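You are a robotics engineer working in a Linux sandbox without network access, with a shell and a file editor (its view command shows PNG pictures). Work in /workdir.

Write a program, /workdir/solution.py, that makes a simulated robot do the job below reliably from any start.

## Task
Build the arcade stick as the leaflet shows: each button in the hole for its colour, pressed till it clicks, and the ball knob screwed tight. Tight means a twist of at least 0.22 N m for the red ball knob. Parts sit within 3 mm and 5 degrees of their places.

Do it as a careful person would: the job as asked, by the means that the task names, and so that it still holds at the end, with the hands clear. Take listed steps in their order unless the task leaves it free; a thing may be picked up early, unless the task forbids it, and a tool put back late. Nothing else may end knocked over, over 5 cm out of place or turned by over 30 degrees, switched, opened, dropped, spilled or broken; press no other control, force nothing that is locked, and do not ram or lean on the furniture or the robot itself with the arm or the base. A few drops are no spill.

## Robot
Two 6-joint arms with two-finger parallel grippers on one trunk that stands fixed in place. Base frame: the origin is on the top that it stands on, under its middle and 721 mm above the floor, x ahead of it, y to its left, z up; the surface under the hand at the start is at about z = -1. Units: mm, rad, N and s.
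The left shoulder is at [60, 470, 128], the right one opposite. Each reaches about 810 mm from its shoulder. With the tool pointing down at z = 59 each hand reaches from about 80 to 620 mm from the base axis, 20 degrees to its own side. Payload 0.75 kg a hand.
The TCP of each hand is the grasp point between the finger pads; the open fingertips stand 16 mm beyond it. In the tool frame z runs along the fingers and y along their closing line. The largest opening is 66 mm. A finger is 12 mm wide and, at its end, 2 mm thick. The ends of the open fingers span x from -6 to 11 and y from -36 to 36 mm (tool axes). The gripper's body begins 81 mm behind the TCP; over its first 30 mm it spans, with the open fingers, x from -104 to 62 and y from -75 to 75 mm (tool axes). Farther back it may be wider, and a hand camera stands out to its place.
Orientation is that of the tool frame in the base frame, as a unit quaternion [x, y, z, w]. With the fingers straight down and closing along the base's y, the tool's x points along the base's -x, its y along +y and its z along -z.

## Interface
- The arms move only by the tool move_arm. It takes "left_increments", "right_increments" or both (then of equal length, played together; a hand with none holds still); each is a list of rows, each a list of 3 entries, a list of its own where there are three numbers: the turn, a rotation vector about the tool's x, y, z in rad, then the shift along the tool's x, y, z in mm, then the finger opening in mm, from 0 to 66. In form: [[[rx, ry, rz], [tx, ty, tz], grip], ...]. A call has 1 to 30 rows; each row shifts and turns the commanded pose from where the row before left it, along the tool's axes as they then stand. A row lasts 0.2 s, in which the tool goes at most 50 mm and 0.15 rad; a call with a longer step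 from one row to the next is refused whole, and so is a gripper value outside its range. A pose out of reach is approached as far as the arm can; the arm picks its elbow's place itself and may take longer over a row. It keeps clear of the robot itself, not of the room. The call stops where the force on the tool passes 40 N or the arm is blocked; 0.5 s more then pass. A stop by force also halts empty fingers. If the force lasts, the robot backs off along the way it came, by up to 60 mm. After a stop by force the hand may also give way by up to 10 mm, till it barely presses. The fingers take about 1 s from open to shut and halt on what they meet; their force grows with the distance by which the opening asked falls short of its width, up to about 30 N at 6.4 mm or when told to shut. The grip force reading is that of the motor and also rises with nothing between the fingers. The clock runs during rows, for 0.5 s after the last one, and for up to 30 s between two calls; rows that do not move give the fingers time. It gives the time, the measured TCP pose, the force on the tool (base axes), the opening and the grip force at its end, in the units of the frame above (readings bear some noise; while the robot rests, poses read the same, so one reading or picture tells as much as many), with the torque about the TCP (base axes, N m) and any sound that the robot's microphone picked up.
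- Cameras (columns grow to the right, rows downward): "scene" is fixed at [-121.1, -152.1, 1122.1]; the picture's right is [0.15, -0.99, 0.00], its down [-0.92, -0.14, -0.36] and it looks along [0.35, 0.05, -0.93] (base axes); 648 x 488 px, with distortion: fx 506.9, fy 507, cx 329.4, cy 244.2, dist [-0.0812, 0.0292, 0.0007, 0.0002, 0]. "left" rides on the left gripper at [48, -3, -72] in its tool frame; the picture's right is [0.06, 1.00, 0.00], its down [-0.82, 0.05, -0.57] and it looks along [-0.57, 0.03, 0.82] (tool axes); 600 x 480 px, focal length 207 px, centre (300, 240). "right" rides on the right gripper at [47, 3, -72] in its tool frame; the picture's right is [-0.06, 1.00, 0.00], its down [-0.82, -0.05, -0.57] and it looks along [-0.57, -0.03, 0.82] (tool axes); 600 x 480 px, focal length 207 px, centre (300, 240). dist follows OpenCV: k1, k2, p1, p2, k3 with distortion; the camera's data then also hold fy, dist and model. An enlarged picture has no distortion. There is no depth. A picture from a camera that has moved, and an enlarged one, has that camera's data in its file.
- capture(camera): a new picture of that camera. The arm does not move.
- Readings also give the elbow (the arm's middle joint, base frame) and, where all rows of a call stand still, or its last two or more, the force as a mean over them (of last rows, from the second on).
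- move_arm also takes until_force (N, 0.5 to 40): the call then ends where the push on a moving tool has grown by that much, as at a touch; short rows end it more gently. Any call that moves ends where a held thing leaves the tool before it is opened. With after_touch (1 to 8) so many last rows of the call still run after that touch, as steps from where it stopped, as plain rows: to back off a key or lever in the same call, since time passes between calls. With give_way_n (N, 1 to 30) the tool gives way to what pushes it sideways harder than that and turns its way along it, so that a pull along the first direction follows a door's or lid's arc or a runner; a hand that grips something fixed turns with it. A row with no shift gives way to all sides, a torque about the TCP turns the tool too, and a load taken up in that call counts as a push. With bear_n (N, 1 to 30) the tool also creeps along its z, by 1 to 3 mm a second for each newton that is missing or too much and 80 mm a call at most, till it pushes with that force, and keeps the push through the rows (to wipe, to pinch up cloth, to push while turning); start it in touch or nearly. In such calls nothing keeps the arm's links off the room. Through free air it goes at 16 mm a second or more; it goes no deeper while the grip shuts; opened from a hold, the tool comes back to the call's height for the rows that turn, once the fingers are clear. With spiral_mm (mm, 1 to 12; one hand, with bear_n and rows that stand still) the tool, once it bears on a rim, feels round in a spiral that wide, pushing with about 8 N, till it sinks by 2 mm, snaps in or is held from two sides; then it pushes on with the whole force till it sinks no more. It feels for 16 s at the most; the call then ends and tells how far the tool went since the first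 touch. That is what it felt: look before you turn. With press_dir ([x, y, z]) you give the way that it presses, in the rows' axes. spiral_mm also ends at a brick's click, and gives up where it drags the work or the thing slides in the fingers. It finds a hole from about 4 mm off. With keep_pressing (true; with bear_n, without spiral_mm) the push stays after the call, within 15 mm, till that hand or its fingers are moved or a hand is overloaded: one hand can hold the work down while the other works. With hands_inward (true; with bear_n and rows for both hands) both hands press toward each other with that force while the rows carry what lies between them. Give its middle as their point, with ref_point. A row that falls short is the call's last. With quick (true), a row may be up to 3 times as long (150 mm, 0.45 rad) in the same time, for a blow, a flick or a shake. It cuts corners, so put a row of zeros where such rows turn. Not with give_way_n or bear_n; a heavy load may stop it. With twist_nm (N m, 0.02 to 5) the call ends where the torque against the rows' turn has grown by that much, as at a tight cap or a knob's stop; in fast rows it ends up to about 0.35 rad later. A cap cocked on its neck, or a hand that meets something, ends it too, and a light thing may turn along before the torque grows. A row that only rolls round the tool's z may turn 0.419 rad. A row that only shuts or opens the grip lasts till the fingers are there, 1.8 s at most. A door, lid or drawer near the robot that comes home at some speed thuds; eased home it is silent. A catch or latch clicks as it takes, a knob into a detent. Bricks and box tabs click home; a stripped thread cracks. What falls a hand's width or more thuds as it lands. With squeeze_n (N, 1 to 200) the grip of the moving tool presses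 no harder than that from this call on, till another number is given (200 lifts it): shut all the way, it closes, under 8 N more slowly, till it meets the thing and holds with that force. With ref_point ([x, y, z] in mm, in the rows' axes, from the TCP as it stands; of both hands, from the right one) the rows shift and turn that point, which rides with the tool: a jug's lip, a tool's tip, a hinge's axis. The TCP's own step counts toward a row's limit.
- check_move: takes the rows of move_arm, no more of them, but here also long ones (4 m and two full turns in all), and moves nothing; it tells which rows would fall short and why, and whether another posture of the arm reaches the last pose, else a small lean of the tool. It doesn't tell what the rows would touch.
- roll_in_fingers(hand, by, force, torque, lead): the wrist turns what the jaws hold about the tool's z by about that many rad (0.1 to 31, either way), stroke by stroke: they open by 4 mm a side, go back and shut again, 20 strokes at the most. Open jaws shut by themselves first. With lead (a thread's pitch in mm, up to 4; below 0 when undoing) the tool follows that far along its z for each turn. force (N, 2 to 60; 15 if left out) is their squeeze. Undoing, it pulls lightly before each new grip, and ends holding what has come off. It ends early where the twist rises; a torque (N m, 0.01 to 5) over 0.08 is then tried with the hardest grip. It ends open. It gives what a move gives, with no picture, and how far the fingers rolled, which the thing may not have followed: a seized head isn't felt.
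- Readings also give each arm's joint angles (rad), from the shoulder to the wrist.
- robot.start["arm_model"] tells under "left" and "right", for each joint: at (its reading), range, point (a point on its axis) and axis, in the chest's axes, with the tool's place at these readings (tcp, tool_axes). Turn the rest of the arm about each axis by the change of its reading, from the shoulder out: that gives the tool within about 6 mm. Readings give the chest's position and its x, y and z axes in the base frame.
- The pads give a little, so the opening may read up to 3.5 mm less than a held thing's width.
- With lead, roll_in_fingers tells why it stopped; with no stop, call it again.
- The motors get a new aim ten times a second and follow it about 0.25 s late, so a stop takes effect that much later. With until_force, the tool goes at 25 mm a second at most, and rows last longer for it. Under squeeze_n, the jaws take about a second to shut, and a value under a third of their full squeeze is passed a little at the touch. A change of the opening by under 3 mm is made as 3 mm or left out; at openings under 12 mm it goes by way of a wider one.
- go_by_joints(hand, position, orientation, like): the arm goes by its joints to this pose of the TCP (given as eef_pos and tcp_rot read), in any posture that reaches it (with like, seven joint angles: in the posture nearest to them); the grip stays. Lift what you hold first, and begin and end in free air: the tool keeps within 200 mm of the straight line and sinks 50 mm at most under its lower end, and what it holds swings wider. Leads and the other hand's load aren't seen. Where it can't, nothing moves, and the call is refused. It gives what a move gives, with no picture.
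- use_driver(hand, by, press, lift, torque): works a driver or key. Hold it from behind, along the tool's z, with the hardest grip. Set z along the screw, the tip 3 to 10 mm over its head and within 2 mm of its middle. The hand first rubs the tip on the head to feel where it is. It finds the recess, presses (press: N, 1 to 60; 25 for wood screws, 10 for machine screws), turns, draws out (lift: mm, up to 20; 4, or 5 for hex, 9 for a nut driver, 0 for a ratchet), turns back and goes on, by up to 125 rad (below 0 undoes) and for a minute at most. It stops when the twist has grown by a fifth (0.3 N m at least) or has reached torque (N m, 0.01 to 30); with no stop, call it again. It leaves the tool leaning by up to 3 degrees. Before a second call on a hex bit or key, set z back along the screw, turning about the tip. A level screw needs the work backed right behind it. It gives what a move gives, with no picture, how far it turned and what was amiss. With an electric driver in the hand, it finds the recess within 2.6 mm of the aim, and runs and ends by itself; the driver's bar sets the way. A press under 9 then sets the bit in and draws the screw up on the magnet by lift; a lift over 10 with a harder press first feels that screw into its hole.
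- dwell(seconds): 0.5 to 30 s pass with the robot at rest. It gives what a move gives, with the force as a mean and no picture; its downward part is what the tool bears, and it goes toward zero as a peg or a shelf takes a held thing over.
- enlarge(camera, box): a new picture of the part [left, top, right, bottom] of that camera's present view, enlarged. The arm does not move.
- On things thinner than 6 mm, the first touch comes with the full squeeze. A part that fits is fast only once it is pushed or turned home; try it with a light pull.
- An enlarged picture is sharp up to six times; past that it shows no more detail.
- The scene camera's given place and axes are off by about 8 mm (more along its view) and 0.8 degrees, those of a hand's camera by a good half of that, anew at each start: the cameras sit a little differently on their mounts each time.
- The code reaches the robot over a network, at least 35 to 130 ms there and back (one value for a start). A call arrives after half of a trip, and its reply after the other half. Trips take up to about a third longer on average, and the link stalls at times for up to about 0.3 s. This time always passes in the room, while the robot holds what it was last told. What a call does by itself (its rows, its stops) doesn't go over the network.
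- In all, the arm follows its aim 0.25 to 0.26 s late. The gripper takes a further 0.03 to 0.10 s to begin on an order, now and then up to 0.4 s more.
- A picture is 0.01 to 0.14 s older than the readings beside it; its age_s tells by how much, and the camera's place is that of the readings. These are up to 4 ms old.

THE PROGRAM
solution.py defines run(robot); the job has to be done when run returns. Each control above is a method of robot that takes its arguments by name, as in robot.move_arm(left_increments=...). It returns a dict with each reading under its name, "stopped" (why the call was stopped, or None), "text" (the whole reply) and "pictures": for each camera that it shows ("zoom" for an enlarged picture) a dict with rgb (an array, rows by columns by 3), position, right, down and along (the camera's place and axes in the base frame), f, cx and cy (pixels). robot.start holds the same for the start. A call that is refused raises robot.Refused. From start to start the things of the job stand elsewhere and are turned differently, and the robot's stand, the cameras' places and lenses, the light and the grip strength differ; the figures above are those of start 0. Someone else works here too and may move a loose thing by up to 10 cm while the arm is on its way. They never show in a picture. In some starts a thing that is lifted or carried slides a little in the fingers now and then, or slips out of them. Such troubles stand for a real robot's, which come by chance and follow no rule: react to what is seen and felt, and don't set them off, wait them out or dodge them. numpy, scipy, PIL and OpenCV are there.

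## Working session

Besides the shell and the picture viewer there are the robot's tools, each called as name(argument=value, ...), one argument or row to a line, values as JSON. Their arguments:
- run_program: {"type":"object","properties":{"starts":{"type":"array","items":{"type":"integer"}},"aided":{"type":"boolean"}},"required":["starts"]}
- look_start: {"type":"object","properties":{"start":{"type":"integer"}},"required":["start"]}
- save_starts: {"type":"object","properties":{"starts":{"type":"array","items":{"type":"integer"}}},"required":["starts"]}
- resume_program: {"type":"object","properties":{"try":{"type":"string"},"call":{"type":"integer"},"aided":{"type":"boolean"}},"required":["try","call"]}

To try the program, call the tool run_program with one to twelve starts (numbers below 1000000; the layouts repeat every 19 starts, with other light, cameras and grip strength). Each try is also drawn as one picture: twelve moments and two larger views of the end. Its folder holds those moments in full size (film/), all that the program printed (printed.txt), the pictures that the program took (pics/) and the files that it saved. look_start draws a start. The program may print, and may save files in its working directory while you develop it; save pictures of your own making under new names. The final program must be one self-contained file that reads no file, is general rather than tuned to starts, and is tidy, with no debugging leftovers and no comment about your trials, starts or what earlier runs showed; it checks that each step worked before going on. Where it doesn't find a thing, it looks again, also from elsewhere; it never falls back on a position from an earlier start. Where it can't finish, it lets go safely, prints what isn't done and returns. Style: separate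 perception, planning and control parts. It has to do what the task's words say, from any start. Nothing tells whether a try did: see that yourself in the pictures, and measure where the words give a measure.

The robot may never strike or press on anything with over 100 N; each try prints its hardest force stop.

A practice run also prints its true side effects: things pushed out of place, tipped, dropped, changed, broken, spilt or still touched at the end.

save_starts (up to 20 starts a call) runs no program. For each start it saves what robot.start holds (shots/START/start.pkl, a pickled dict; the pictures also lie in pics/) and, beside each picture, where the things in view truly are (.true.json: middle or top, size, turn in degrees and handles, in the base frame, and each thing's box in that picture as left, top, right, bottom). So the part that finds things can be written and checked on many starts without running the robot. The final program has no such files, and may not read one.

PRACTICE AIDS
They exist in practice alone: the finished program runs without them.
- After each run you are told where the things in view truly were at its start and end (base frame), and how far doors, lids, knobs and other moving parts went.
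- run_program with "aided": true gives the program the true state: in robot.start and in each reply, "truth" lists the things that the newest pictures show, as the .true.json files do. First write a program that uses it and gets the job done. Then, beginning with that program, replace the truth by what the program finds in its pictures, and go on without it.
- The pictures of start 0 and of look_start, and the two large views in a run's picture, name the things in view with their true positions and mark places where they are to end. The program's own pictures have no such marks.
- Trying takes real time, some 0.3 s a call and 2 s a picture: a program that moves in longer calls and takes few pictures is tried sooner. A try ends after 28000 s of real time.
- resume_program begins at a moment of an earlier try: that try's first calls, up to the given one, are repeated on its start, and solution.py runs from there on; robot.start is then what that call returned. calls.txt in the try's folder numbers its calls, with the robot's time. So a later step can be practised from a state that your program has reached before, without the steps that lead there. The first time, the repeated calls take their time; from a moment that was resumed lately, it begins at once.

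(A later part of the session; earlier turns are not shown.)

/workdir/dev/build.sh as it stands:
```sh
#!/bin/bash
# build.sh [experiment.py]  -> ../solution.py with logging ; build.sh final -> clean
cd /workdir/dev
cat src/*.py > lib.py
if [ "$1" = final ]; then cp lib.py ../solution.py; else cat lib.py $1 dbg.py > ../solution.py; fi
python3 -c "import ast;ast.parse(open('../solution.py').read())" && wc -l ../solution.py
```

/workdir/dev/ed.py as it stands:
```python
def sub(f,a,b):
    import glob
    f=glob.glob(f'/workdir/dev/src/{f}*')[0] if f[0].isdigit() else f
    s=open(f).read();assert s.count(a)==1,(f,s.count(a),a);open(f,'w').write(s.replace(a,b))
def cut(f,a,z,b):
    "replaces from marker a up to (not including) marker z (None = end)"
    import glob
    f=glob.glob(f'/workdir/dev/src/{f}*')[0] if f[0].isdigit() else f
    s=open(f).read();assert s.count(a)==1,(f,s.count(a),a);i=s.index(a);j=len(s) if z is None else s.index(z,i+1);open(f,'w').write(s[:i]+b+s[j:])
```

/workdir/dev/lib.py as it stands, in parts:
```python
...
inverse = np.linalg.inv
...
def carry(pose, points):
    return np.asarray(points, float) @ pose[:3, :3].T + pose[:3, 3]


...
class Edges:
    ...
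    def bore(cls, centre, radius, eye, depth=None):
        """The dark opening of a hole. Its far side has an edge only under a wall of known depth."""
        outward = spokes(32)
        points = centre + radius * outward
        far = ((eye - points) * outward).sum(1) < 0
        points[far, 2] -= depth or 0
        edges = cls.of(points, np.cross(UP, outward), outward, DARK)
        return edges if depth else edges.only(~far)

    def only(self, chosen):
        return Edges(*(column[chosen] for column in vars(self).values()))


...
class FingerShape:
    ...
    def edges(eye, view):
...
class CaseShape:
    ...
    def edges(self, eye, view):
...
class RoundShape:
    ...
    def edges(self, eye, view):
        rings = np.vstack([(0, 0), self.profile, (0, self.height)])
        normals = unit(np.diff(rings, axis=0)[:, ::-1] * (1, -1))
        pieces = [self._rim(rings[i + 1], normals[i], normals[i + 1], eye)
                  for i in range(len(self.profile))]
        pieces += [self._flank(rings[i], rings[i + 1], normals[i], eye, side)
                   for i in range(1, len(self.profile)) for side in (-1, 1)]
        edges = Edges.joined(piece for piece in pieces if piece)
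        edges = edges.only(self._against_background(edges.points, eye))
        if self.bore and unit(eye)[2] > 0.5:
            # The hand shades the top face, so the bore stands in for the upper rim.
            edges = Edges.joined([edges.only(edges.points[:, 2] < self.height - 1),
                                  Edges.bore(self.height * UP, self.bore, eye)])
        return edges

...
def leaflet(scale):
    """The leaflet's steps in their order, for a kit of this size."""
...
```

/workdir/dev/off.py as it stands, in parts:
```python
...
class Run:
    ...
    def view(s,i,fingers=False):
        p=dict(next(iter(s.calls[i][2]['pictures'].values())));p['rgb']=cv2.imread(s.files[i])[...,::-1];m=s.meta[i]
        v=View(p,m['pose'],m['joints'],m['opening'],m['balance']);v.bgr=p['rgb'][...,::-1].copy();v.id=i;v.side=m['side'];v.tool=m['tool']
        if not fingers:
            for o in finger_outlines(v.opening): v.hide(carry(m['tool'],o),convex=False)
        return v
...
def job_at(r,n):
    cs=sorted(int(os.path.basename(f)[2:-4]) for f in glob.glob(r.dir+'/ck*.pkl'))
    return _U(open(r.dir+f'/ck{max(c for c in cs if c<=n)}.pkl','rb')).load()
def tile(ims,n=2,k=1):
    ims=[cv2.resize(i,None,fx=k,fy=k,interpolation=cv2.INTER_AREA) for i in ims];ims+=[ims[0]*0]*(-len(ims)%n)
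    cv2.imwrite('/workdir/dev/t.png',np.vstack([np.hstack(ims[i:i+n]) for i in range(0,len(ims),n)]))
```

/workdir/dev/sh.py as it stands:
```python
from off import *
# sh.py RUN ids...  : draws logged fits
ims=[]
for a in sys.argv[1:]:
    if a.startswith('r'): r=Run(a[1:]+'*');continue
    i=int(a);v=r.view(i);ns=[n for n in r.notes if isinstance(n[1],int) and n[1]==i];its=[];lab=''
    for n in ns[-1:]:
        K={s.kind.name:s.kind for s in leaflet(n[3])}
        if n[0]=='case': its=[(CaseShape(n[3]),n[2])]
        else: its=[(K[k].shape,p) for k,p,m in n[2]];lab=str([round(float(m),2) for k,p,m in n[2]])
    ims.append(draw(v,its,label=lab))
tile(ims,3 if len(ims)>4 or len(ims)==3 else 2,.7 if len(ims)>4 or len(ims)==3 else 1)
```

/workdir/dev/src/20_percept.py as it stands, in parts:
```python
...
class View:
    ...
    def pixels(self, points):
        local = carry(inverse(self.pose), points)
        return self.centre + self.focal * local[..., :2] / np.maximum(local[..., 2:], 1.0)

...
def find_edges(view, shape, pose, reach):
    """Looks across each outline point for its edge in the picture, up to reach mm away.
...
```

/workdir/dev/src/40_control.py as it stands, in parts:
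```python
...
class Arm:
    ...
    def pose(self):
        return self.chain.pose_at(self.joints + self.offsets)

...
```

run_program(
  starts=[5,20],
  aided=true,
)

```text
start 5: the program ran to its end; ended at 812 s after 676 calls; force stops 0; side effects: none; picture: runs/020_start5/film.png
truly, at the start (base frame, mm): arcade stick case middle [309.0, -46.0, 39.0], turned -62.0 degrees; wrist rest middle [343.0, 284.0, 9.0], turned -82.0 degrees; dust washer middle [275.0, 224.0, 10.0], turned -82.0 degrees; shaft sleeve middle [268.0, 280.0, 16.0], turned -82.0 degrees; small white button middle [181.0, 239.0, 17.0], turned -82.0 degrees; small black button middle [169.0, 335.0, 17.0], turned -82.0 degrees; small black button middle [188.0, 191.0, 17.0], turned -82.0 degrees; small white button middle [175.0, 287.0, 17.0], turned -82.0 degrees; large red button middle [394.0, -395.0, 17.0], turned -76.0 degrees; large yellow button middle [291.0, -295.0, 17.0], turned -76.0 degrees; large blue button middle [452.0, -318.0, 17.0], turned -76.0 degrees; large green button middle [321.0, -414.0, 17.0], turned -76.0 degrees; large blue button middle [364.0, -277.0, 17.0], turned -76.0 degrees; large green button middle [437.0, -258.0, 17.0], turned -76.0 degrees; large red button middle [306.0, -354.0, 17.0], turned -76.0 degrees; large yellow button middle [379.0, -336.0, 17.0], turned -76.0 degrees
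truly, at the end (base frame, mm): arcade stick case middle [309.0, -46.0, 39.0], turned -62.0 degrees; wrist rest middle [262.0, -122.0, 49.0], turned -63.0 degrees; dust washer middle [275.0, 224.0, 10.0], turned -82.0 degrees; shaft sleeve middle [268.0, 280.0, 16.0], turned -82.0 degrees; small white button middle [370.0, -1.0, 38.0], turned -57.0 degrees; small black button middle [407.0, -72.0, 38.0], turned -89.0 degrees; small black button middle [388.0, -36.0, 38.0], turned -45.0 degrees; small white button middle [426.0, -108.0, 38.0], turned -107.0 degrees; large red button middle [324.0, -114.0, 38.0], turned -65.0 degrees; large blue button middle [274.0, -44.0, 38.0], turned -84.0 degrees; large green button middle [304.0, -76.0, 38.0], turned -148.0 degrees; large blue button middle [363.0, -93.0, 38.0], turned -67.0 degrees; large green button middle [377.0, -133.0, 38.0], turned -68.0 degrees; large red button middle [313.0, -23.0, 38.0], turned -101.0 degrees; large yellow button middle [343.0, -55.0, 38.0], turned -143.0 degrees; red ball knob middle [260.0, 335.0, 17.0], turned -82.0 degrees
large yellow button: it is not where it was seen
wrist rest: the case was not found
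wrist rest: the case was not found
wrist rest: the case was not found
wrist rest: the case was not found
wrist rest: the left arm was stopped on its way
wrist rest: the case was not found
wrist rest: the case was not found
wrist rest: the case was not found
Stopped: gave up on the wrist rest.
putting back: the right hand met something on its way down
Not done: wrist rest, dust washer, shaft sleeve, ball knob
calls 677 sim 811.8 real 1010 cpu 47

start 20: the program ran to its end; ended at 842 s after 619 calls; force stops 0; side effects: none; picture: runs/020_start20/film.png
truly, at the start (base frame, mm): arcade stick case middle [258.0, -9.0, 39.0], turned -100.0 degrees; wrist rest middle [308.0, 283.0, 11.0], turned -80.0 degrees; dust washer middle [247.0, 225.0, 12.0], turned -80.0 degrees; shaft sleeve middle [238.0, 276.0, 17.0], turned -80.0 degrees; small white button middle [160.0, 234.0, 19.0], turned -80.0 degrees; small black button middle [144.0, 323.0, 19.0], turned -80.0 degrees; small black button middle [168.0, 190.0, 19.0], turned -80.0 degrees; small white button middle [152.0, 279.0, 19.0], turned -80.0 degrees; large red button middle [309.0, -379.0, 19.0], turned -83.0 degrees; large yellow button middle [223.0, -266.0, 19.0], turned -83.0 degrees; large blue button middle [373.0, -309.0, 19.0], turned -83.0 degrees; large green button middle [238.0, -388.0, 19.0], turned -83.0 degrees; large blue button middle [294.0, -257.0, 19.0], turned -83.0 degrees; large green button middle [366.0, -248.0, 19.0], turned -83.0 degrees; large red button middle [230.0, -327.0, 19.0], turned -83.0 degrees; large yellow button middle [302.0, -318.0, 19.0], turned -83.0 degrees
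truly, at the end (base frame, mm): arcade stick case middle [258.0, -9.0, 39.0], turned -100.0 degrees; wrist rest middle [308.0, 285.0, 11.0], turned -80.0 degrees; dust washer middle [247.0, 225.0, 12.0], turned -80.0 degrees; shaft sleeve middle [238.0, 276.0, 17.0], turned -80.0 degrees; small white button middle [328.0, -10.0, 38.0], turned -64.0 degrees; small black button middle [315.0, -84.0, 38.0], turned -26.0 degrees; small black button middle [322.0, -47.0, 38.0], turned 37.0 degrees; small white button middle [308.0, -121.0, 38.0], turned -121.0 degrees; large red button middle [230.0, -67.0, 38.0], turned -115.0 degrees; large yellow button middle [278.0, -35.0, 38.0], turned -91.0 degrees; large blue button middle [233.0, 13.0, 38.0], turned -119.0 degrees; large green button middle [237.0, -28.0, 38.0], turned -99.0 degrees; large blue button middle [271.0, -74.0, 38.0], turned -83.0 degrees; large green button middle [258.0, -112.0, 37.0], turned -118.0 degrees; large red button middle [274.0, 5.0, 38.0], turned -87.0 degrees; large yellow button middle [217.0, -105.0, 38.0], turned -118.0 degrees
wrist rest: the case was not found
wrist rest: the case was not found
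wrist rest: the case was not found
wrist rest: the case was not found
wrist rest: the case was not found
wrist rest: the case was not found
wrist rest: the case was not found
wrist rest: the case was not found
Stopped: gave up on the wrist rest.
Not done: wrist rest, dust washer, shaft sleeve, ball knob
calls 620 sim 842.0 real 1043 cpu 45
```

```bash
cd /workdir/dev; for r in 020_start5 020_start20; do W=130 ./lg $r 0 9999 'STEP|SETB|STOP|press|fitted' | head -42; done
```

```text
46 === STEP 0 small white button ck 46
72 press 22 True F [1.7,-1.9,16.1] foot [-0.1,-0.5,-20.6] {'heard': 'snap'}
75 === STEP 1 small black button ck 75
104 press 22 True F [3.4,-7.1,17.7] foot [-0.4,-1,-21] {'heard': 'snap'}
107 === STEP 2 small black button ck 107
151 press 22 True F [1.3,0.5,17.1] foot [0.1,0.2,-20.5] {'heard': 'snap'}
154 === STEP 3 small white button ck 154
197 press 22 True F [-2,-3.8,16.2] foot [0.2,0.1,-20.3] {'heard': 'snap'}
200 === STEP 4 large red button ck 200
226 press 22 True F [2.1,2.7,19.2] foot [0.1,0.1,-20.1] {'heard': 'snap'}
229 === STEP 5 large yellow button ck 229
232 SETBACK it is not where it was seen
260 press 22 True F [0.2,-0.3,17.2] foot [0.1,-0.3,-20.3] {'heard': 'snap'}
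263 === STEP 6 large blue button ck 263
282 press 22 True F [0.9,1.5,10.7] foot [-0.2,-0.1,-20.3] {'heard': 'snap'}
285 === STEP 7 large green button ck 285
308 press 22 True F [-0.8,0.2,21.9] foot [-0.2,0,-20.3] {'heard': 'snap'}
311 === STEP 8 large blue button ck 311
335 press 22 True F [2.6,3.3,21.1] foot [0.2,-0,-20.4] {'heard': 'snap'}
338 === STEP 9 large green button ck 338
361 press 22 True F [-2.6,-4.1,21.5] foot [-0.5,-0.2,-20.4] {'heard': 'snap'}
364 === STEP 10 large red button ck 364
385 press 22 True F [1.5,1.9,18.4] foot [0.5,0.6,-20.7] {'heard': 'snap'}
388 === STEP 11 large yellow button ck 388
409 press 22 True F [0.6,0.3,10.9] foot [0.3,0.7,-20.2] {'heard': 'snap'}
412 === STEP 12 wrist rest ck 412
462 SETBACK the case was not found
503 SETBACK the case was not found
544 SETBACK the case was not found
585 SETBACK the case was not found
601 STOPPED stopped in row 12 (left hand): the held thing left the tool; the commanded pose is now the measured one
602 SETBACK the left arm was stopped on its way
634 SETBACK the case was not found
651 SETBACK the case was not found
668 SETBACK the case was not found
668 SETBACK gave up on the wrist rest
673 SETBACK the right hand met something on its way down
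44 === STEP 0 small white button ck 44
75 press 22 True F [-1,-0.1,18.7] foot [-0.3,0.1,-21.4] {'heard': 'snap'}
78 === STEP 1 small black button ck 78
113 press 22 False F [5.5,-10.8,30.6] foot [-0.1,0.6,-18.1] 
120 fitted 120 0.6 [-0.1,0.2,0.6,-0,0,0]
129 press 33 True F [-1.7,-0.4,19] tip [-1,-0.9,12.6] {'heard': 'snap'}
133 fitted 133 0.67 [-0.4,-0.1,-0.5,-0,0,-0]
133 === STEP 2 small black button ck 133
165 press 22 True F [-3.4,6.1,15.7] foot [-0,0.2,-20.1] {'heard': 'snap'}
168 === STEP 3 small white button ck 168
216 press 22 True F [-0.2,0.6,17.2] foot [-0.1,-0.2,-19.1] {'heard': 'snap'}
219 === STEP 4 large red button ck 219
245 press 22 True F [1.6,2.5,15.7] foot [0.1,-0.3,-18.9] {'heard': 'snap'}
248 === STEP 5 large yellow button ck 248
269 press 22 True F [0.4,0.4,16.6] foot [-0.1,0.2,-19.3] {'heard': 'snap'}
272 === STEP 6 large blue button ck 272
299 press 22 True F [-0.4,-0.9,17] foot [0.1,0.3,-19.2] {'heard': 'snap'}
302 === STEP 7 large green button ck 302
326 press 22 True F [-1.3,1.2,27.1] foot [0.2,0.4,-18.6] {'heard': 'snap'}
329 === STEP 8 large blue button ck 329
352 press 22 True F [-1.3,-2.2,14.8] foot [0.3,0.2,-19.5] {'heard': 'snap'}
355 === STEP 9 large green button ck 355
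388 press 22 True F [0.2,0.6,24.2] foot [-0.1,-0.4,-19.5] {'heard': 'snap'}
391 === STEP 10 large red button ck 391
412 press 22 True F [0.8,2.3,16.5] foot [0,0.7,-19.1] {'heard': 'snap'}
415 === STEP 11 large yellow button ck 415
448 press 22 True F [-1.9,-1.7,20.7] foot [0.2,0.2,-19.4] {'heard': 'snap'}
451 === STEP 12 wrist rest ck 451
488 SETBACK the case was not found
505 SETBACK the case was not found
522 SETBACK the case was not found
539 SETBACK the case was not found
556 SETBACK the case was not found
573 SETBACK the case was not found
590 SETBACK the case was not found
607 SETBACK the case was not found
607 SETBACK gave up on the wrist rest
```

View /workdir/runs/020_start5/film.png

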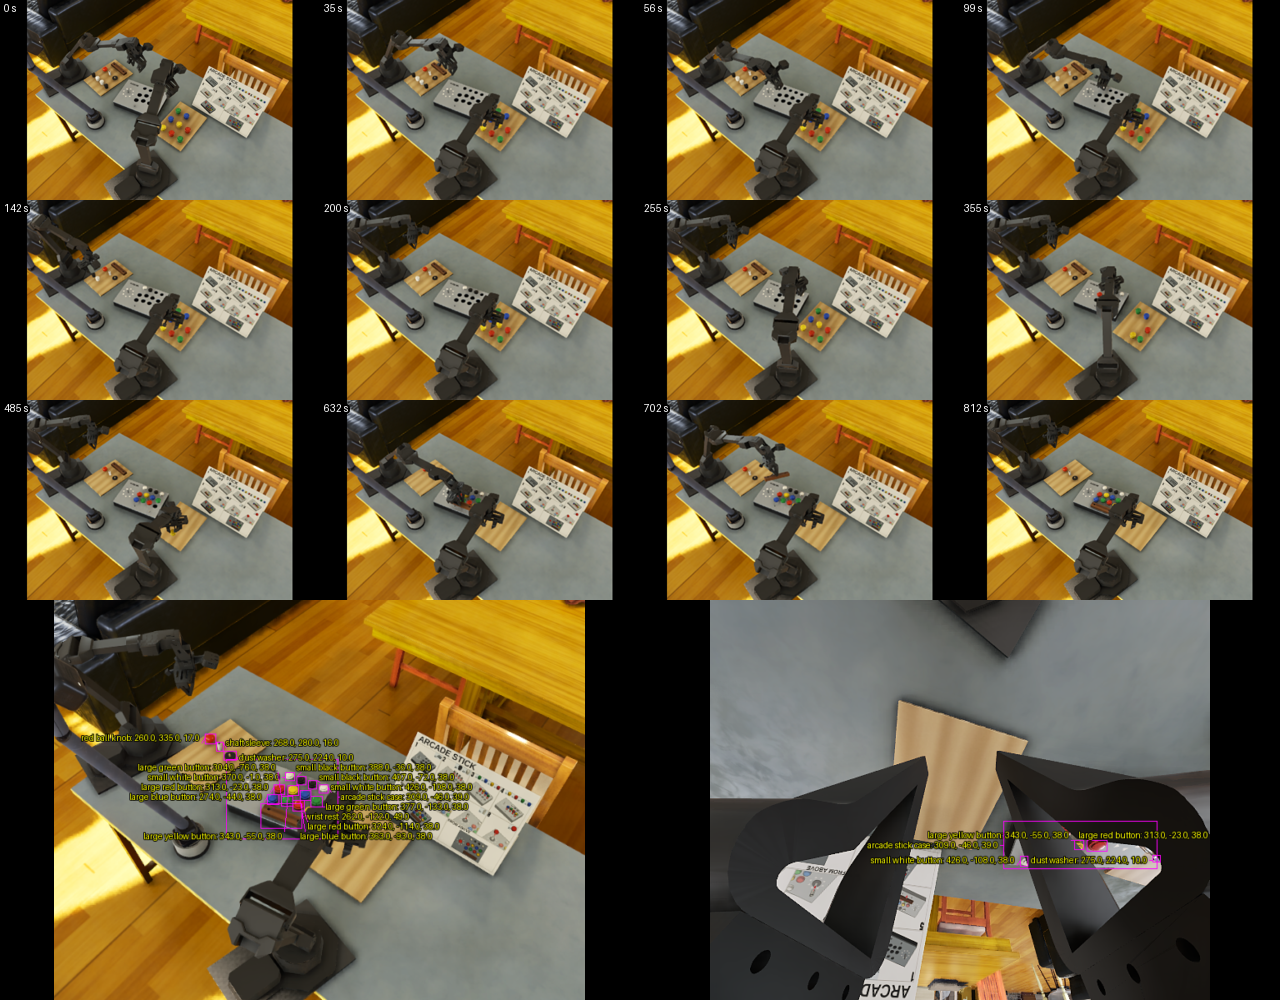

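```bash
cd /workdir/dev && W=130 ./lg 020_start5 412 452 | grep -v "case .* None" | uniq | head -40; W=130 ./lg 020_start20 451 480 | uniq | head -30;  W=170 ./lg 020_start5 585 622 | uniq | grep -v down
```

```text
412 move r [340,-149,92] err [0.4,-0.2,-0.4] F [0,0,-3] tip [0.1,-0.5,34.2] 
412 === STEP 12 wrist rest ck 412
412 take left [343.4,286.3,-6.8] heading -83.0 lean 0.35
414 move r [251,-379,211] err [1.1,1,1.4] F [4,2,2]  
415 move l [343,288,49] err [-0.1,0.4,0.4] F [0,-1,2]  
416 loose 416 0.87 d [-3,1.8,5.3] over board -2.4
417 down 5.4 err [1,-0.3,20.9] F [1,0,2]  
418 down 7.0 err [1.2,0.2,14.7] F [1,-0,3]  
419 down 7.4 err [0,0.5,6.9] F [1,0,3]  
420 down 6.9 err [0.5,0.1,-0.7] F [0,-1,3]  
421 open 0.0 29.1 33.1  
422 move l [341,289,54] err [0.5,-0.1,-0.3] F [1,0,-6]  
423 held 423 0.79 waist [2.5,0.1,11.5] tilt [-19.3,-0.6] open 29.1
424 move l [262,-117,105] err [0.4,-0,10] F [1,0,2] foot [0.5,-0.4,41.2] 
425 held 425 0.91 waist [2.7,0.1,11.3] tilt [-19.2,-0.7] open 29.1
427 move l [307,27,285] err [-0.4,-0.4,-1.3] F [-0,-0,-4]  
429 move l [379,38,280] err [1.7,-0.6,-2.7] F [-5,7,-5]  
431 move l [252,11,289] err [0,-0.9,-1] F [-3,7,-5]  
433 move l [332,71,294] err [0.3,-1.3,-1.5] F [-5,8,-6]  
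435 move l [298,-37,269] err [0.3,-1.4,-3.6] F [5,-10,4]  
436 case 436 (93,93,[-0.8,-0.4,0.1,0.2,0.2,-4])
436 case 436 (101,76,[-0,-0.1,0.1,-0.1,0.1,-2.1])
436 case 436 (110,62,[-0.1,-0.3,0.1,0,0.1,-2])
436 case 436 (94,60,[0.2,-0.1,0,-0.1,0.1,-1.7])
436 case 436 (87,61,[0,-0.3,0.1,0.1,0.1,-1.8])
436 case 436 (113,66,[0.2,-0.2,0.1,0.1,0.1,-1.9])
436 case 436 (94,64,[0.1,-0,0,-0.1,0.1,-1.6])
436 case 436 (114,67,[-0.1,-0.1,0,-0,-0,-1.7])
437 move l [261,-116,91] err [-1.2,0.2,-4.6] F [-0,1,1] foot [-1.2,0.2,26.5] 
438 held 438 0.92 waist [3.1,0.1,11] tilt [-19.1,-0.5] open 29.1
440 move l [308,29,285] err [-0.5,0.1,-1.6] F [1,-1,-3]  
442 move l [378,40,281] err [0,0,-1.3] F [-5,6,-4]  
444 move l [254,13,289] err [0.2,-0.1,-1.1] F [-4,7,-5]  
446 move l [334,73,294] err [0.6,-0.8,-0.7] F [-5,7,-5]  
448 move l [299,-35,268] err [0.6,-1.2,-4.7] F [6,-10,4]  
449 case 449 (93,93,[-0.8,-0.4,0,0.1,0.1,-3.6])
449 case 449 (87,61,[0.1,-0.2,0,0.1,0.1,-0.5])
449 case 449 (115,64,[0.3,-0.2,0.1,0.2,0.1,-0.7])
449 case 449 (113,68,[0,0,0.1,-0,0,-0.8])
449 case 449 (93,60,[0.4,-0,0,-0.1,0,-0.5])
451 move r [218,-101,92] err [1,1.7,1] F [-0,-1,-3] tip [0.7,1.3,35.6] 
451 === STEP 12 wrist rest ck 451
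452 move r [250,-380,210] err [-0.5,-0.2,0] F [5,3,1]  
453 move l [288,214,242] err [-2.3,0.6,-1.2] F [-3,4,-3]  
454 parts 454 [('dust washer',244,224,4,1.0),('shaft sleeve',236,276,2,0.96)]
455 move l [293,340,244] err [3.3,-2.8,0.2] F [4,-3,2]  
456 parts 456 [('dust washer',244,220,3,1.0),('shaft sleeve',236,274,2,1.0),('ball knob',227,326,2,1.0)]
457 move l [289,54,245] err [-1.3,1.1,1.1] F [-4,8,-5]  
458 parts 458 []
459 move l [369,264,244] err [-0.8,1.1,0.4] F [6,-4,3]  
460 parts 460 [('dust washer',242,223,3,1.0),('shaft sleeve',235,275,2,1.0),('ball knob',226,327,2,1.0)]
461 move l [184,245,245] err [3.5,2,1.2] F [2,-4,2]  
462 parts 462 [('shaft sleeve',237,276,2,1.0),('ball knob',228,327,2,1.0),('dust washer',247,223,3,0.91),('wrist rest',307,283,3,0
462 take left [306.8,283.3,2.9] heading -80.1 lean 0.0
464 move l [308,281,58] err [0.2,1.2,2.2] F [1,-1,3]  
465 loose 465 0.66 d [0.7,-0.4,0.8] over board 1.4
466 down 5.6 err [0.9,0.5,25.6] F [1,-0,2]  
467 down 6.4 err [-0,0.5,19.9] F [2,0,2]  
468 down 6.6 err [0.6,-0.1,13.1] F [1,-1,3]  
469 down 6.5 err [0.5,0.4,6.6] F [1,-1,2]  
470 down 6.6 err [0.1,-0.4,-0] F [2,0,3]  
471 open 0.0 27.0 33.1  
472 move l [308,280,58] err [0.4,0.1,1.5] F [0,-0,-5]  
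473 held 473 0.86 waist [2.9,0.1,10.2] tilt [0.2,-0] open 27.0
474 move l [176,-42,88] err [0.1,-0.9,-2.8] F [0,-2,2] foot [0.2,-0.9,27.5] 
475 held 475 0.9 waist [2.7,0.1,10.4] tilt [0.3,-0.1] open 27.0
476 case 476 None
477 move l [268,21,291] err [0.7,-1.1,-0.8] F [-2,4,-2]  
478 case 478 (152,92,[-0.4,0.1,0.2,-0.1,0.3,1.5])
478 case 478 (175,98,[-0.4,-0,0.2,-0.3,0.3,-0.5])
585 case 585 (100,99,[-0.2,-1.2,-0.1,0.1,0.2,-12.6])
585 case 585 (105,80,[-0.1,0.1,0,0.1,-0,0.2])
585 case 585 None
585 case 585 (96,61,[0.1,0.1,0,-0.1,0,0.2])
585 case 585 None
585 case 585 (97,65,[0,0.2,0,-0,0,0.5])
585 case 585 (88,61,[0.1,-0.1,0,0.1,0,0.4])
585 case 585 (113,66,[-0.1,-0,0.1,-0.1,0.1,-0.1])
585 SETBACK the case was not found
587 open 0.0 29.1 33.1  
588 move l [262,-116,115] err [0.2,-0.6,9.3] F [3,-8,1] foot [0.4,-1,40.5] 
589 held 589 0.9 waist [5.8,0.1,21.3] tilt [-19.7,0.1] open 29.1
590 case 590 None
591 move l [308,28,287] err [-0.1,-0.1,-0.3] F [2,-3,-2]  
593 move l [378,39,282] err [-0,-0.5,0] F [-4,6,-4]  
595 move l [253,14,291] err [-0.3,0.5,0.6] F [-3,7,-5]  
597 move l [333,73,295] err [-0.4,-0.2,0.1] F [-6,9,-7]  
599 move l [300,-34,271] err [0.8,0.3,-1.7] F [5,-11,4]  
600 case 600 (101,101,[-0.3,-1.2,0.1,0.4,0.1,-13.7])
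600 case 600 None
600 case 600 (96,60,[0.2,-0.2,0.1,-0,0.1,-1.5])
600 case 600 (97,62,[0.2,-0.1,0.1,-0.1,0.2,-1.3])
600 case 600 (113,66,[0.2,-0.1,0.1,-0,0.1,-1.8])
600 case 600 None
600 case 600 (104,78,[0.2,-0.1,0.1,-0.2,0.2,-1.2])
600 case 600 (88,61,[0.2,-0.1,0.1,0.1,0.1,-1.4])
601 STOPPED stopped in row 12 (left hand): the held thing left the tool; the commanded pose is now the measured one
602 SETBACK the left arm was stopped on its way
604 open 0.0 0.0 22.5 foot [-0.1,-0.5,44.9] 
605 open 7.0 5.9 0.1 tip [-0.5,-0,60.2] 
606 move l [250,379,211] err [-0.4,-1,1.3] F [4,-2,2]  
607 move r [269,-96,181] err [3.8,0.3,-1.2] F [-3,-6,-3] tip [5,17.8,123.2] 
608 parts 608 [('wrist rest',263,-118,41,0.71)]
608 take right [263.4,-118.4,40.7] heading -62.3 lean 0.0
610 move r [265,-121,94] err [0.4,0.2,-0.3] F [0,2,3] tip [0.2,-0.3,36.3] 
611 loose 611 0.85 d [-0.5,1,0.8] over board 40.3
617 open 0.0 29.1 32.9 tip [-1,0.2,5.1] 
618 move r [263,-121,94] err [-1.1,-0.9,-1.4] F [-0,0,-4] foot [-1.6,-0.9,30.8] 
619 held 619 0.95 waist [2.7,0,11] tilt [0.5,0.2] open 29.1
620 move r [264,-120,94] err [-0.4,-0,-0.6] F [0,0,-4] foot [-0.3,-0.1,30.5] 
621 held 621 0.94 waist [2.6,0,11] tilt [0.5,0.2] open 29.1
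622 case 622 None
```

```bash
cd /workdir/dev && python3 sh.py r020_start5 416 425 426 428 622 r020_start20 465 475 476 454; W=100 ./lg 020_start5 423 600 held | cut -d' ' -f1,4-10 | tr '\n' ';'; cat ../runs/020_start5/calls.txt | head -3 | cut -c1-200; ls ../runs/020_start5 | grep -v ck
```

```text
423 0.79 waist [2.5,0.1,11.5] tilt [-19.3,-0.6] open 29.1;425 0.91 waist [2.7,0.1,11.3] tilt [-19.2,-0.7] open 29.1;438 0.92 waist [3.1,0.1,11] tilt [-19.1,-0.5] open 29.1;451 0.91 waist [3.3,0.1,14] tilt [-19.3,-0.4] open 29.1;466 0.9 waist [3.4,0.1,13.9] tilt [-19.3,-0.2] open 29.1;479 0.94 waist [3.1,0.1,14.1] tilt [-19.4,-0.1] open 29.1;492 0.92 waist [4.5,0.1,17.8] tilt [-19.4,0.1] open 29.1;507 0.9 waist [4.7,0.1,17.8] tilt [-19.4,0.1] open 29.1;520 0.89 waist [5.3,0.1,17.4] tilt [-19.3,0.1] open 29.1;533 0.89 waist [5.5,0.1,17.3] tilt [-19.2,0.1] open 29.1;548 0.89 waist [5.3,0.1,19] tilt [-19.5,0.1] open 29.1;561 0.9 waist [5.8,0.1,21.2] tilt [-19.7,0.1] open 29.1;574 0.89 waist [5.9,0.1,21.2] tilt [-19.7,0] open 29.1;589 0.9 waist [5.8,0.1,21.3] tilt [-19.7,0.1] open 29.1;1 0.8 s go_by_joints
2 1.6 s go_by_joints
3 4.4 s move_arm
calls.txt
film
film.png
log.pkl
out.txt
pics
printed.txt
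solution.py
```

View /workdir/dev/t.png

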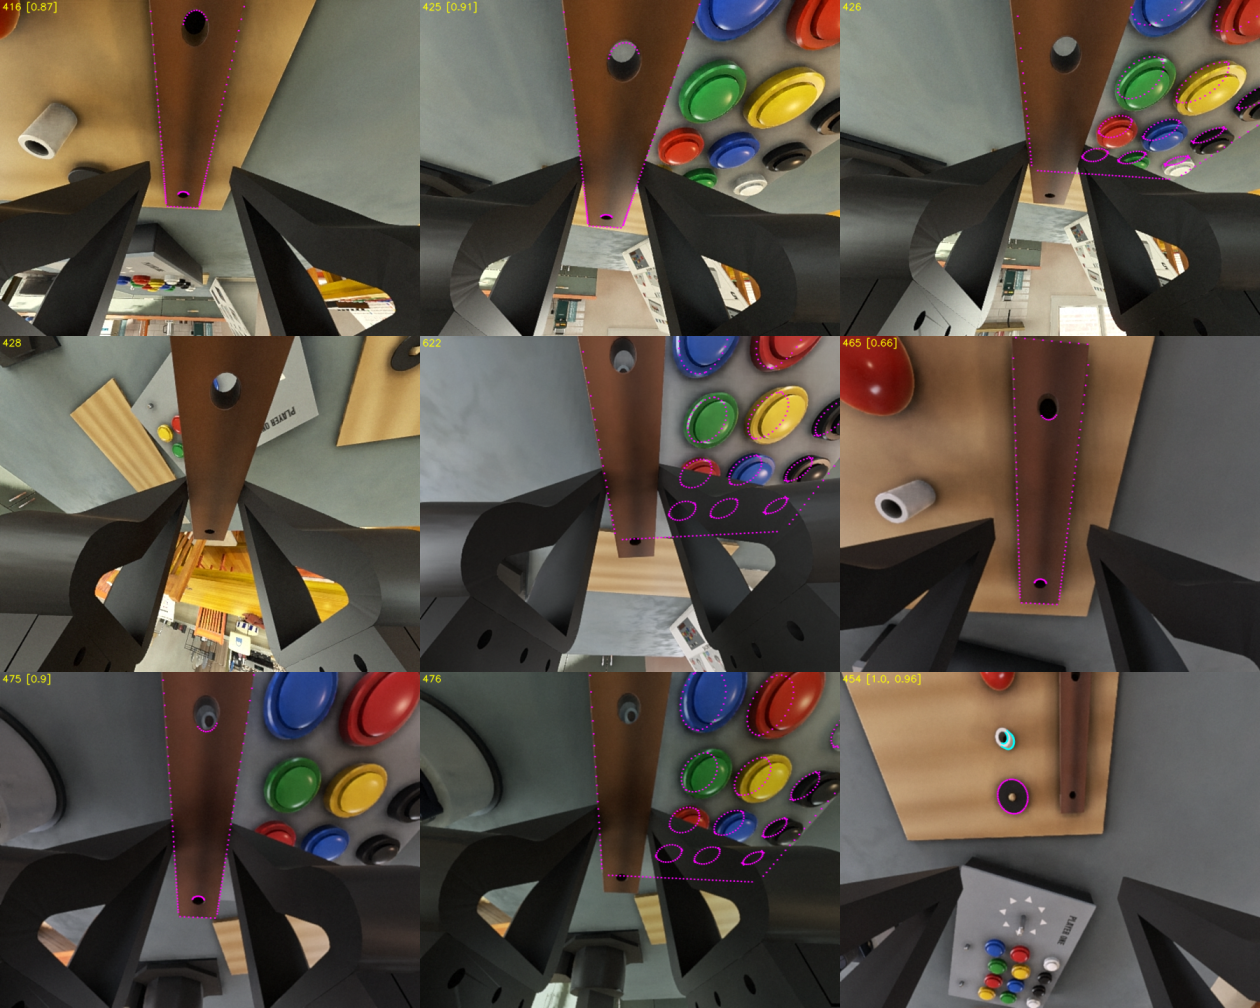

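```bash
cd /workdir/dev && for r in 020_start5 020_start20; do W=100 ./lg $r 0 451 'held|STEP' | awk '/STEP/{printf "\n%s:", $4; next}{printf " %s %s%s%s", $1,$4,$6,$8}' | cut -c1-260; done; echo; W=330 ./lg 020_start5 200 240 'parts|loose|take'
```

```text
0: 61 1.0[2.7,0.1,12.6][0,0.5] 63 0.92[2.7,0.1,12.6][-0,0.5]
1: 85 0.95[3.5,0,13.1][-11.3,0] 87 0.99[3.5,0,13.4][-9.9,0.1]
2: 117 0.88[4.1,0,12.4][1.6,0] 119 0.97[4.1,0,12.3][1.6,0] 138 0.96[3.5,-0,11.6][1.7,-0.2] 140 0.86[3.5,-0.1,11.6][1.6,-0.2]
3: 166 1.0[2.8,0.1,12.2][-0.1,0.4] 168 0.93[2.8,0.1,12.1][-0.1,0.5] 187 0.88[2.4,-0,12.7][0.1,-0.1] 189 0.74[2.4,-0,12.6][0,-0.1]
4: 215 0.96[3.2,-0.1,12][1.5,0.3] 217 0.9[3,-0.1,11.8][-1.5,0.2]
5: 249 0.98[3.7,-0.1,12.3][-0,0] 251 0.98[3.6,-0.1,12.4][-0.1,0]
6: 274 0.98[3.7,-0.1,12.1][0.2,0.2] 276 0.98[3.8,-0.1,12.1][0.2,0.1]
7: 296 0.98[3.9,-0.1,12.8][0.2,0.2] 298 0.98[4,-0.1,12.9][0.6,-0.2]
8: 321 0.98[3.9,-0.1,12.4][0,0.3] 323 0.98[3.9,-0,12.3][-0.1,0.3]
9: 349 0.98[3.7,-0.1,12.7][-0.1,0] 351 0.98[3.8,-0.1,15.6][-0,-0.1]
10: 375 0.95[4.1,-0.1,12.4][1.5,0.1] 377 0.98[4.1,-0.1,12.4][1.6,0.2]
11: 399 0.95[2.8,-0.1,13.3][-0.3,-0.2] 401 0.86[2.5,-0,13.2][-3,-0.1]
12: 423 0.79[2.5,0.1,11.5][-19.3,-0.6] 425 0.91[2.7,0.1,11.3][-19.2,-0.7] 438 0.92[3.1,0.1,11][-19.1,-0.5] 451 0.91[3.3,0.1,14][-19.3,-0.4]

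0: 59 1.0[3.2,0,13.6][0.1,0] 61 0.97[3.2,0,13.6][0,0]
1: 89 0.95[3.1,-0,10.7][2.1,-0.1] 91 0.98[3.1,0,10.4][2.1,-0.1]
2: 145 0.94[4.6,0,13.2][-10.8,1] 147 1.0[4.8,0.1,13.5][-9.1,0.9]
3: 179 0.98[3.2,-0,13][0.3,0] 181 0.93[3.3,0,12.9][0.2,0] 206 0.97[2.5,-0.1,12.3][0.8,0.1] 208 1.0[2.6,-0,12.3][0.8,0.1]
4: 234 1.0[3,0,12.3][-0.5,-0.2] 236 0.98[3,0,12.5][0.5,-0.6]
5: 259 1.0[3.1,-0,12.2][-0.2,-0.2] 261 0.95[3.1,-0,12.5][0.4,-0.4]
6: 283 1.0[2.8,0,12][0,-0.2] 285 1.0[2.8,0,12][0.2,-0.2]
7: 313 0.98[3.5,0,10.8][0.8,0.6] 315 0.97[3.5,-0,10.8][1.2,0.2]
8: 339 1.0[4.9,-0,13.7][0.3,0.2] 341 1.0[4.9,-0,13.6][0.3,0.1]
9: 367 1.0[3.7,0,12.3][0.3,-0.2] 369 0.97[3.7,0,12.4][0.4,-0.2]
10: 402 1.0[4.3,-0.1,11.5][0,0.1] 404 0.98[4.3,-0.1,11.9][0.8,-0.2]
11: 426 1.0[2.8,-0.1,13.3][0.4,0.2] 428 0.97[2.6,-0.1,13.7][0.8,0.2]
12:

202 parts 202 [('large yellow',292,-292,1,1.0),('large blue',455,-314,-0,0.98),('large yellow',381,-332,1,0.97),('large blue',366,-273,0,0.95),('large green',439,-254,0,0.94)]
204 parts 204 [('large red',307,-352,1,1.0),('large yellow',292,-293,2,1.0),('large yellow',380,-333,2,1.0),('large blue',458,-312,-7,0.99),('large green',323,-411,1,0.97),('large red',397,-392,-0,0.96),('large blue',365,-273,0,0.94)]
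204 take right [307.4,-351.6,0.9] heading 65.6 lean 0.0
207 loose 207 0.99 d [0.1,0.6,-0.3] over board -0.3
229 take right [292.1,-292.8,2] heading 67.4 lean 0.0
232 loose 232 0.0 d [0.2,0.4,-1.4] over board 0.0
237 parts 237 [('large yellow',381,-332,1,1.0),('large blue',366,-273,-0,1.0),('large green',440,-254,-0,1.0),('large blue',455,-314,-0,0.99),('large yellow',306,-365,1,0.92)]
237 take right [380.2,-333.2,1.9] heading 63.1 lean 0.0
240 loose 240 1.0 d [0.3,0.6,-0.8] over board 0.6
```

```bash
cd /workdir/dev && python3 - <<'E'
from ed import *
sub('10',"return edges if depth else edges.only(~far)","return edges.only(~far) if depth is None else edges")
sub('10',"self.bore, eye)\n                  for side","self.bore, eye, 0)\n                  for side")
E
./build.sh; cat > q9.py <<'E'
from off import *
ims=[]
for run,i in (('020_start20',465),('020_start5',416),('020_start20',473)):
    r=Run(run);job=job_at(r,i);sc=job.scene;kind=leaflet(sc.scale)[12].kind
    v=r.view(i);n=[n for n in r.notes if isinstance(n[1],int) and n[1]==i][-1];P=n[2][0][1]
    pts,pl,gr,sh=find_edges(v,kind.shape,P,1.5);gap=(carry(P,pts)*pl[:,:3]).sum(1)+pl[:,3]
    im=cv2.resize(v.bgr[:,190:450],None,fx=2,fy=2,interpolation=cv2.INTER_CUBIC)
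    for p in v.pixels(carry(P,kind.shape.edges(carry(inverse(P),v.pose[:3,3]),v).points)): cv2.circle(im,(int((p[0]-190+.5)*2),int((p[1]+.5)*2)),1,(255,0,255),-1)
    for p,g in zip(v.pixels(carry(P,pts)),gap): cv2.circle(im,(int((p[0]-190+.5)*2),int((p[1]+.5)*2)),1,(0,255,0) if abs(g)<.45 else (0,255,255),-1)
    ims.append(im[:830]);print(sc.scale)
tile(ims,3)
E
python3 q9.py
```

```text
1876 ../solution.py
0.9425053514297399
1.0117519367622647
0.9425053514297399
```

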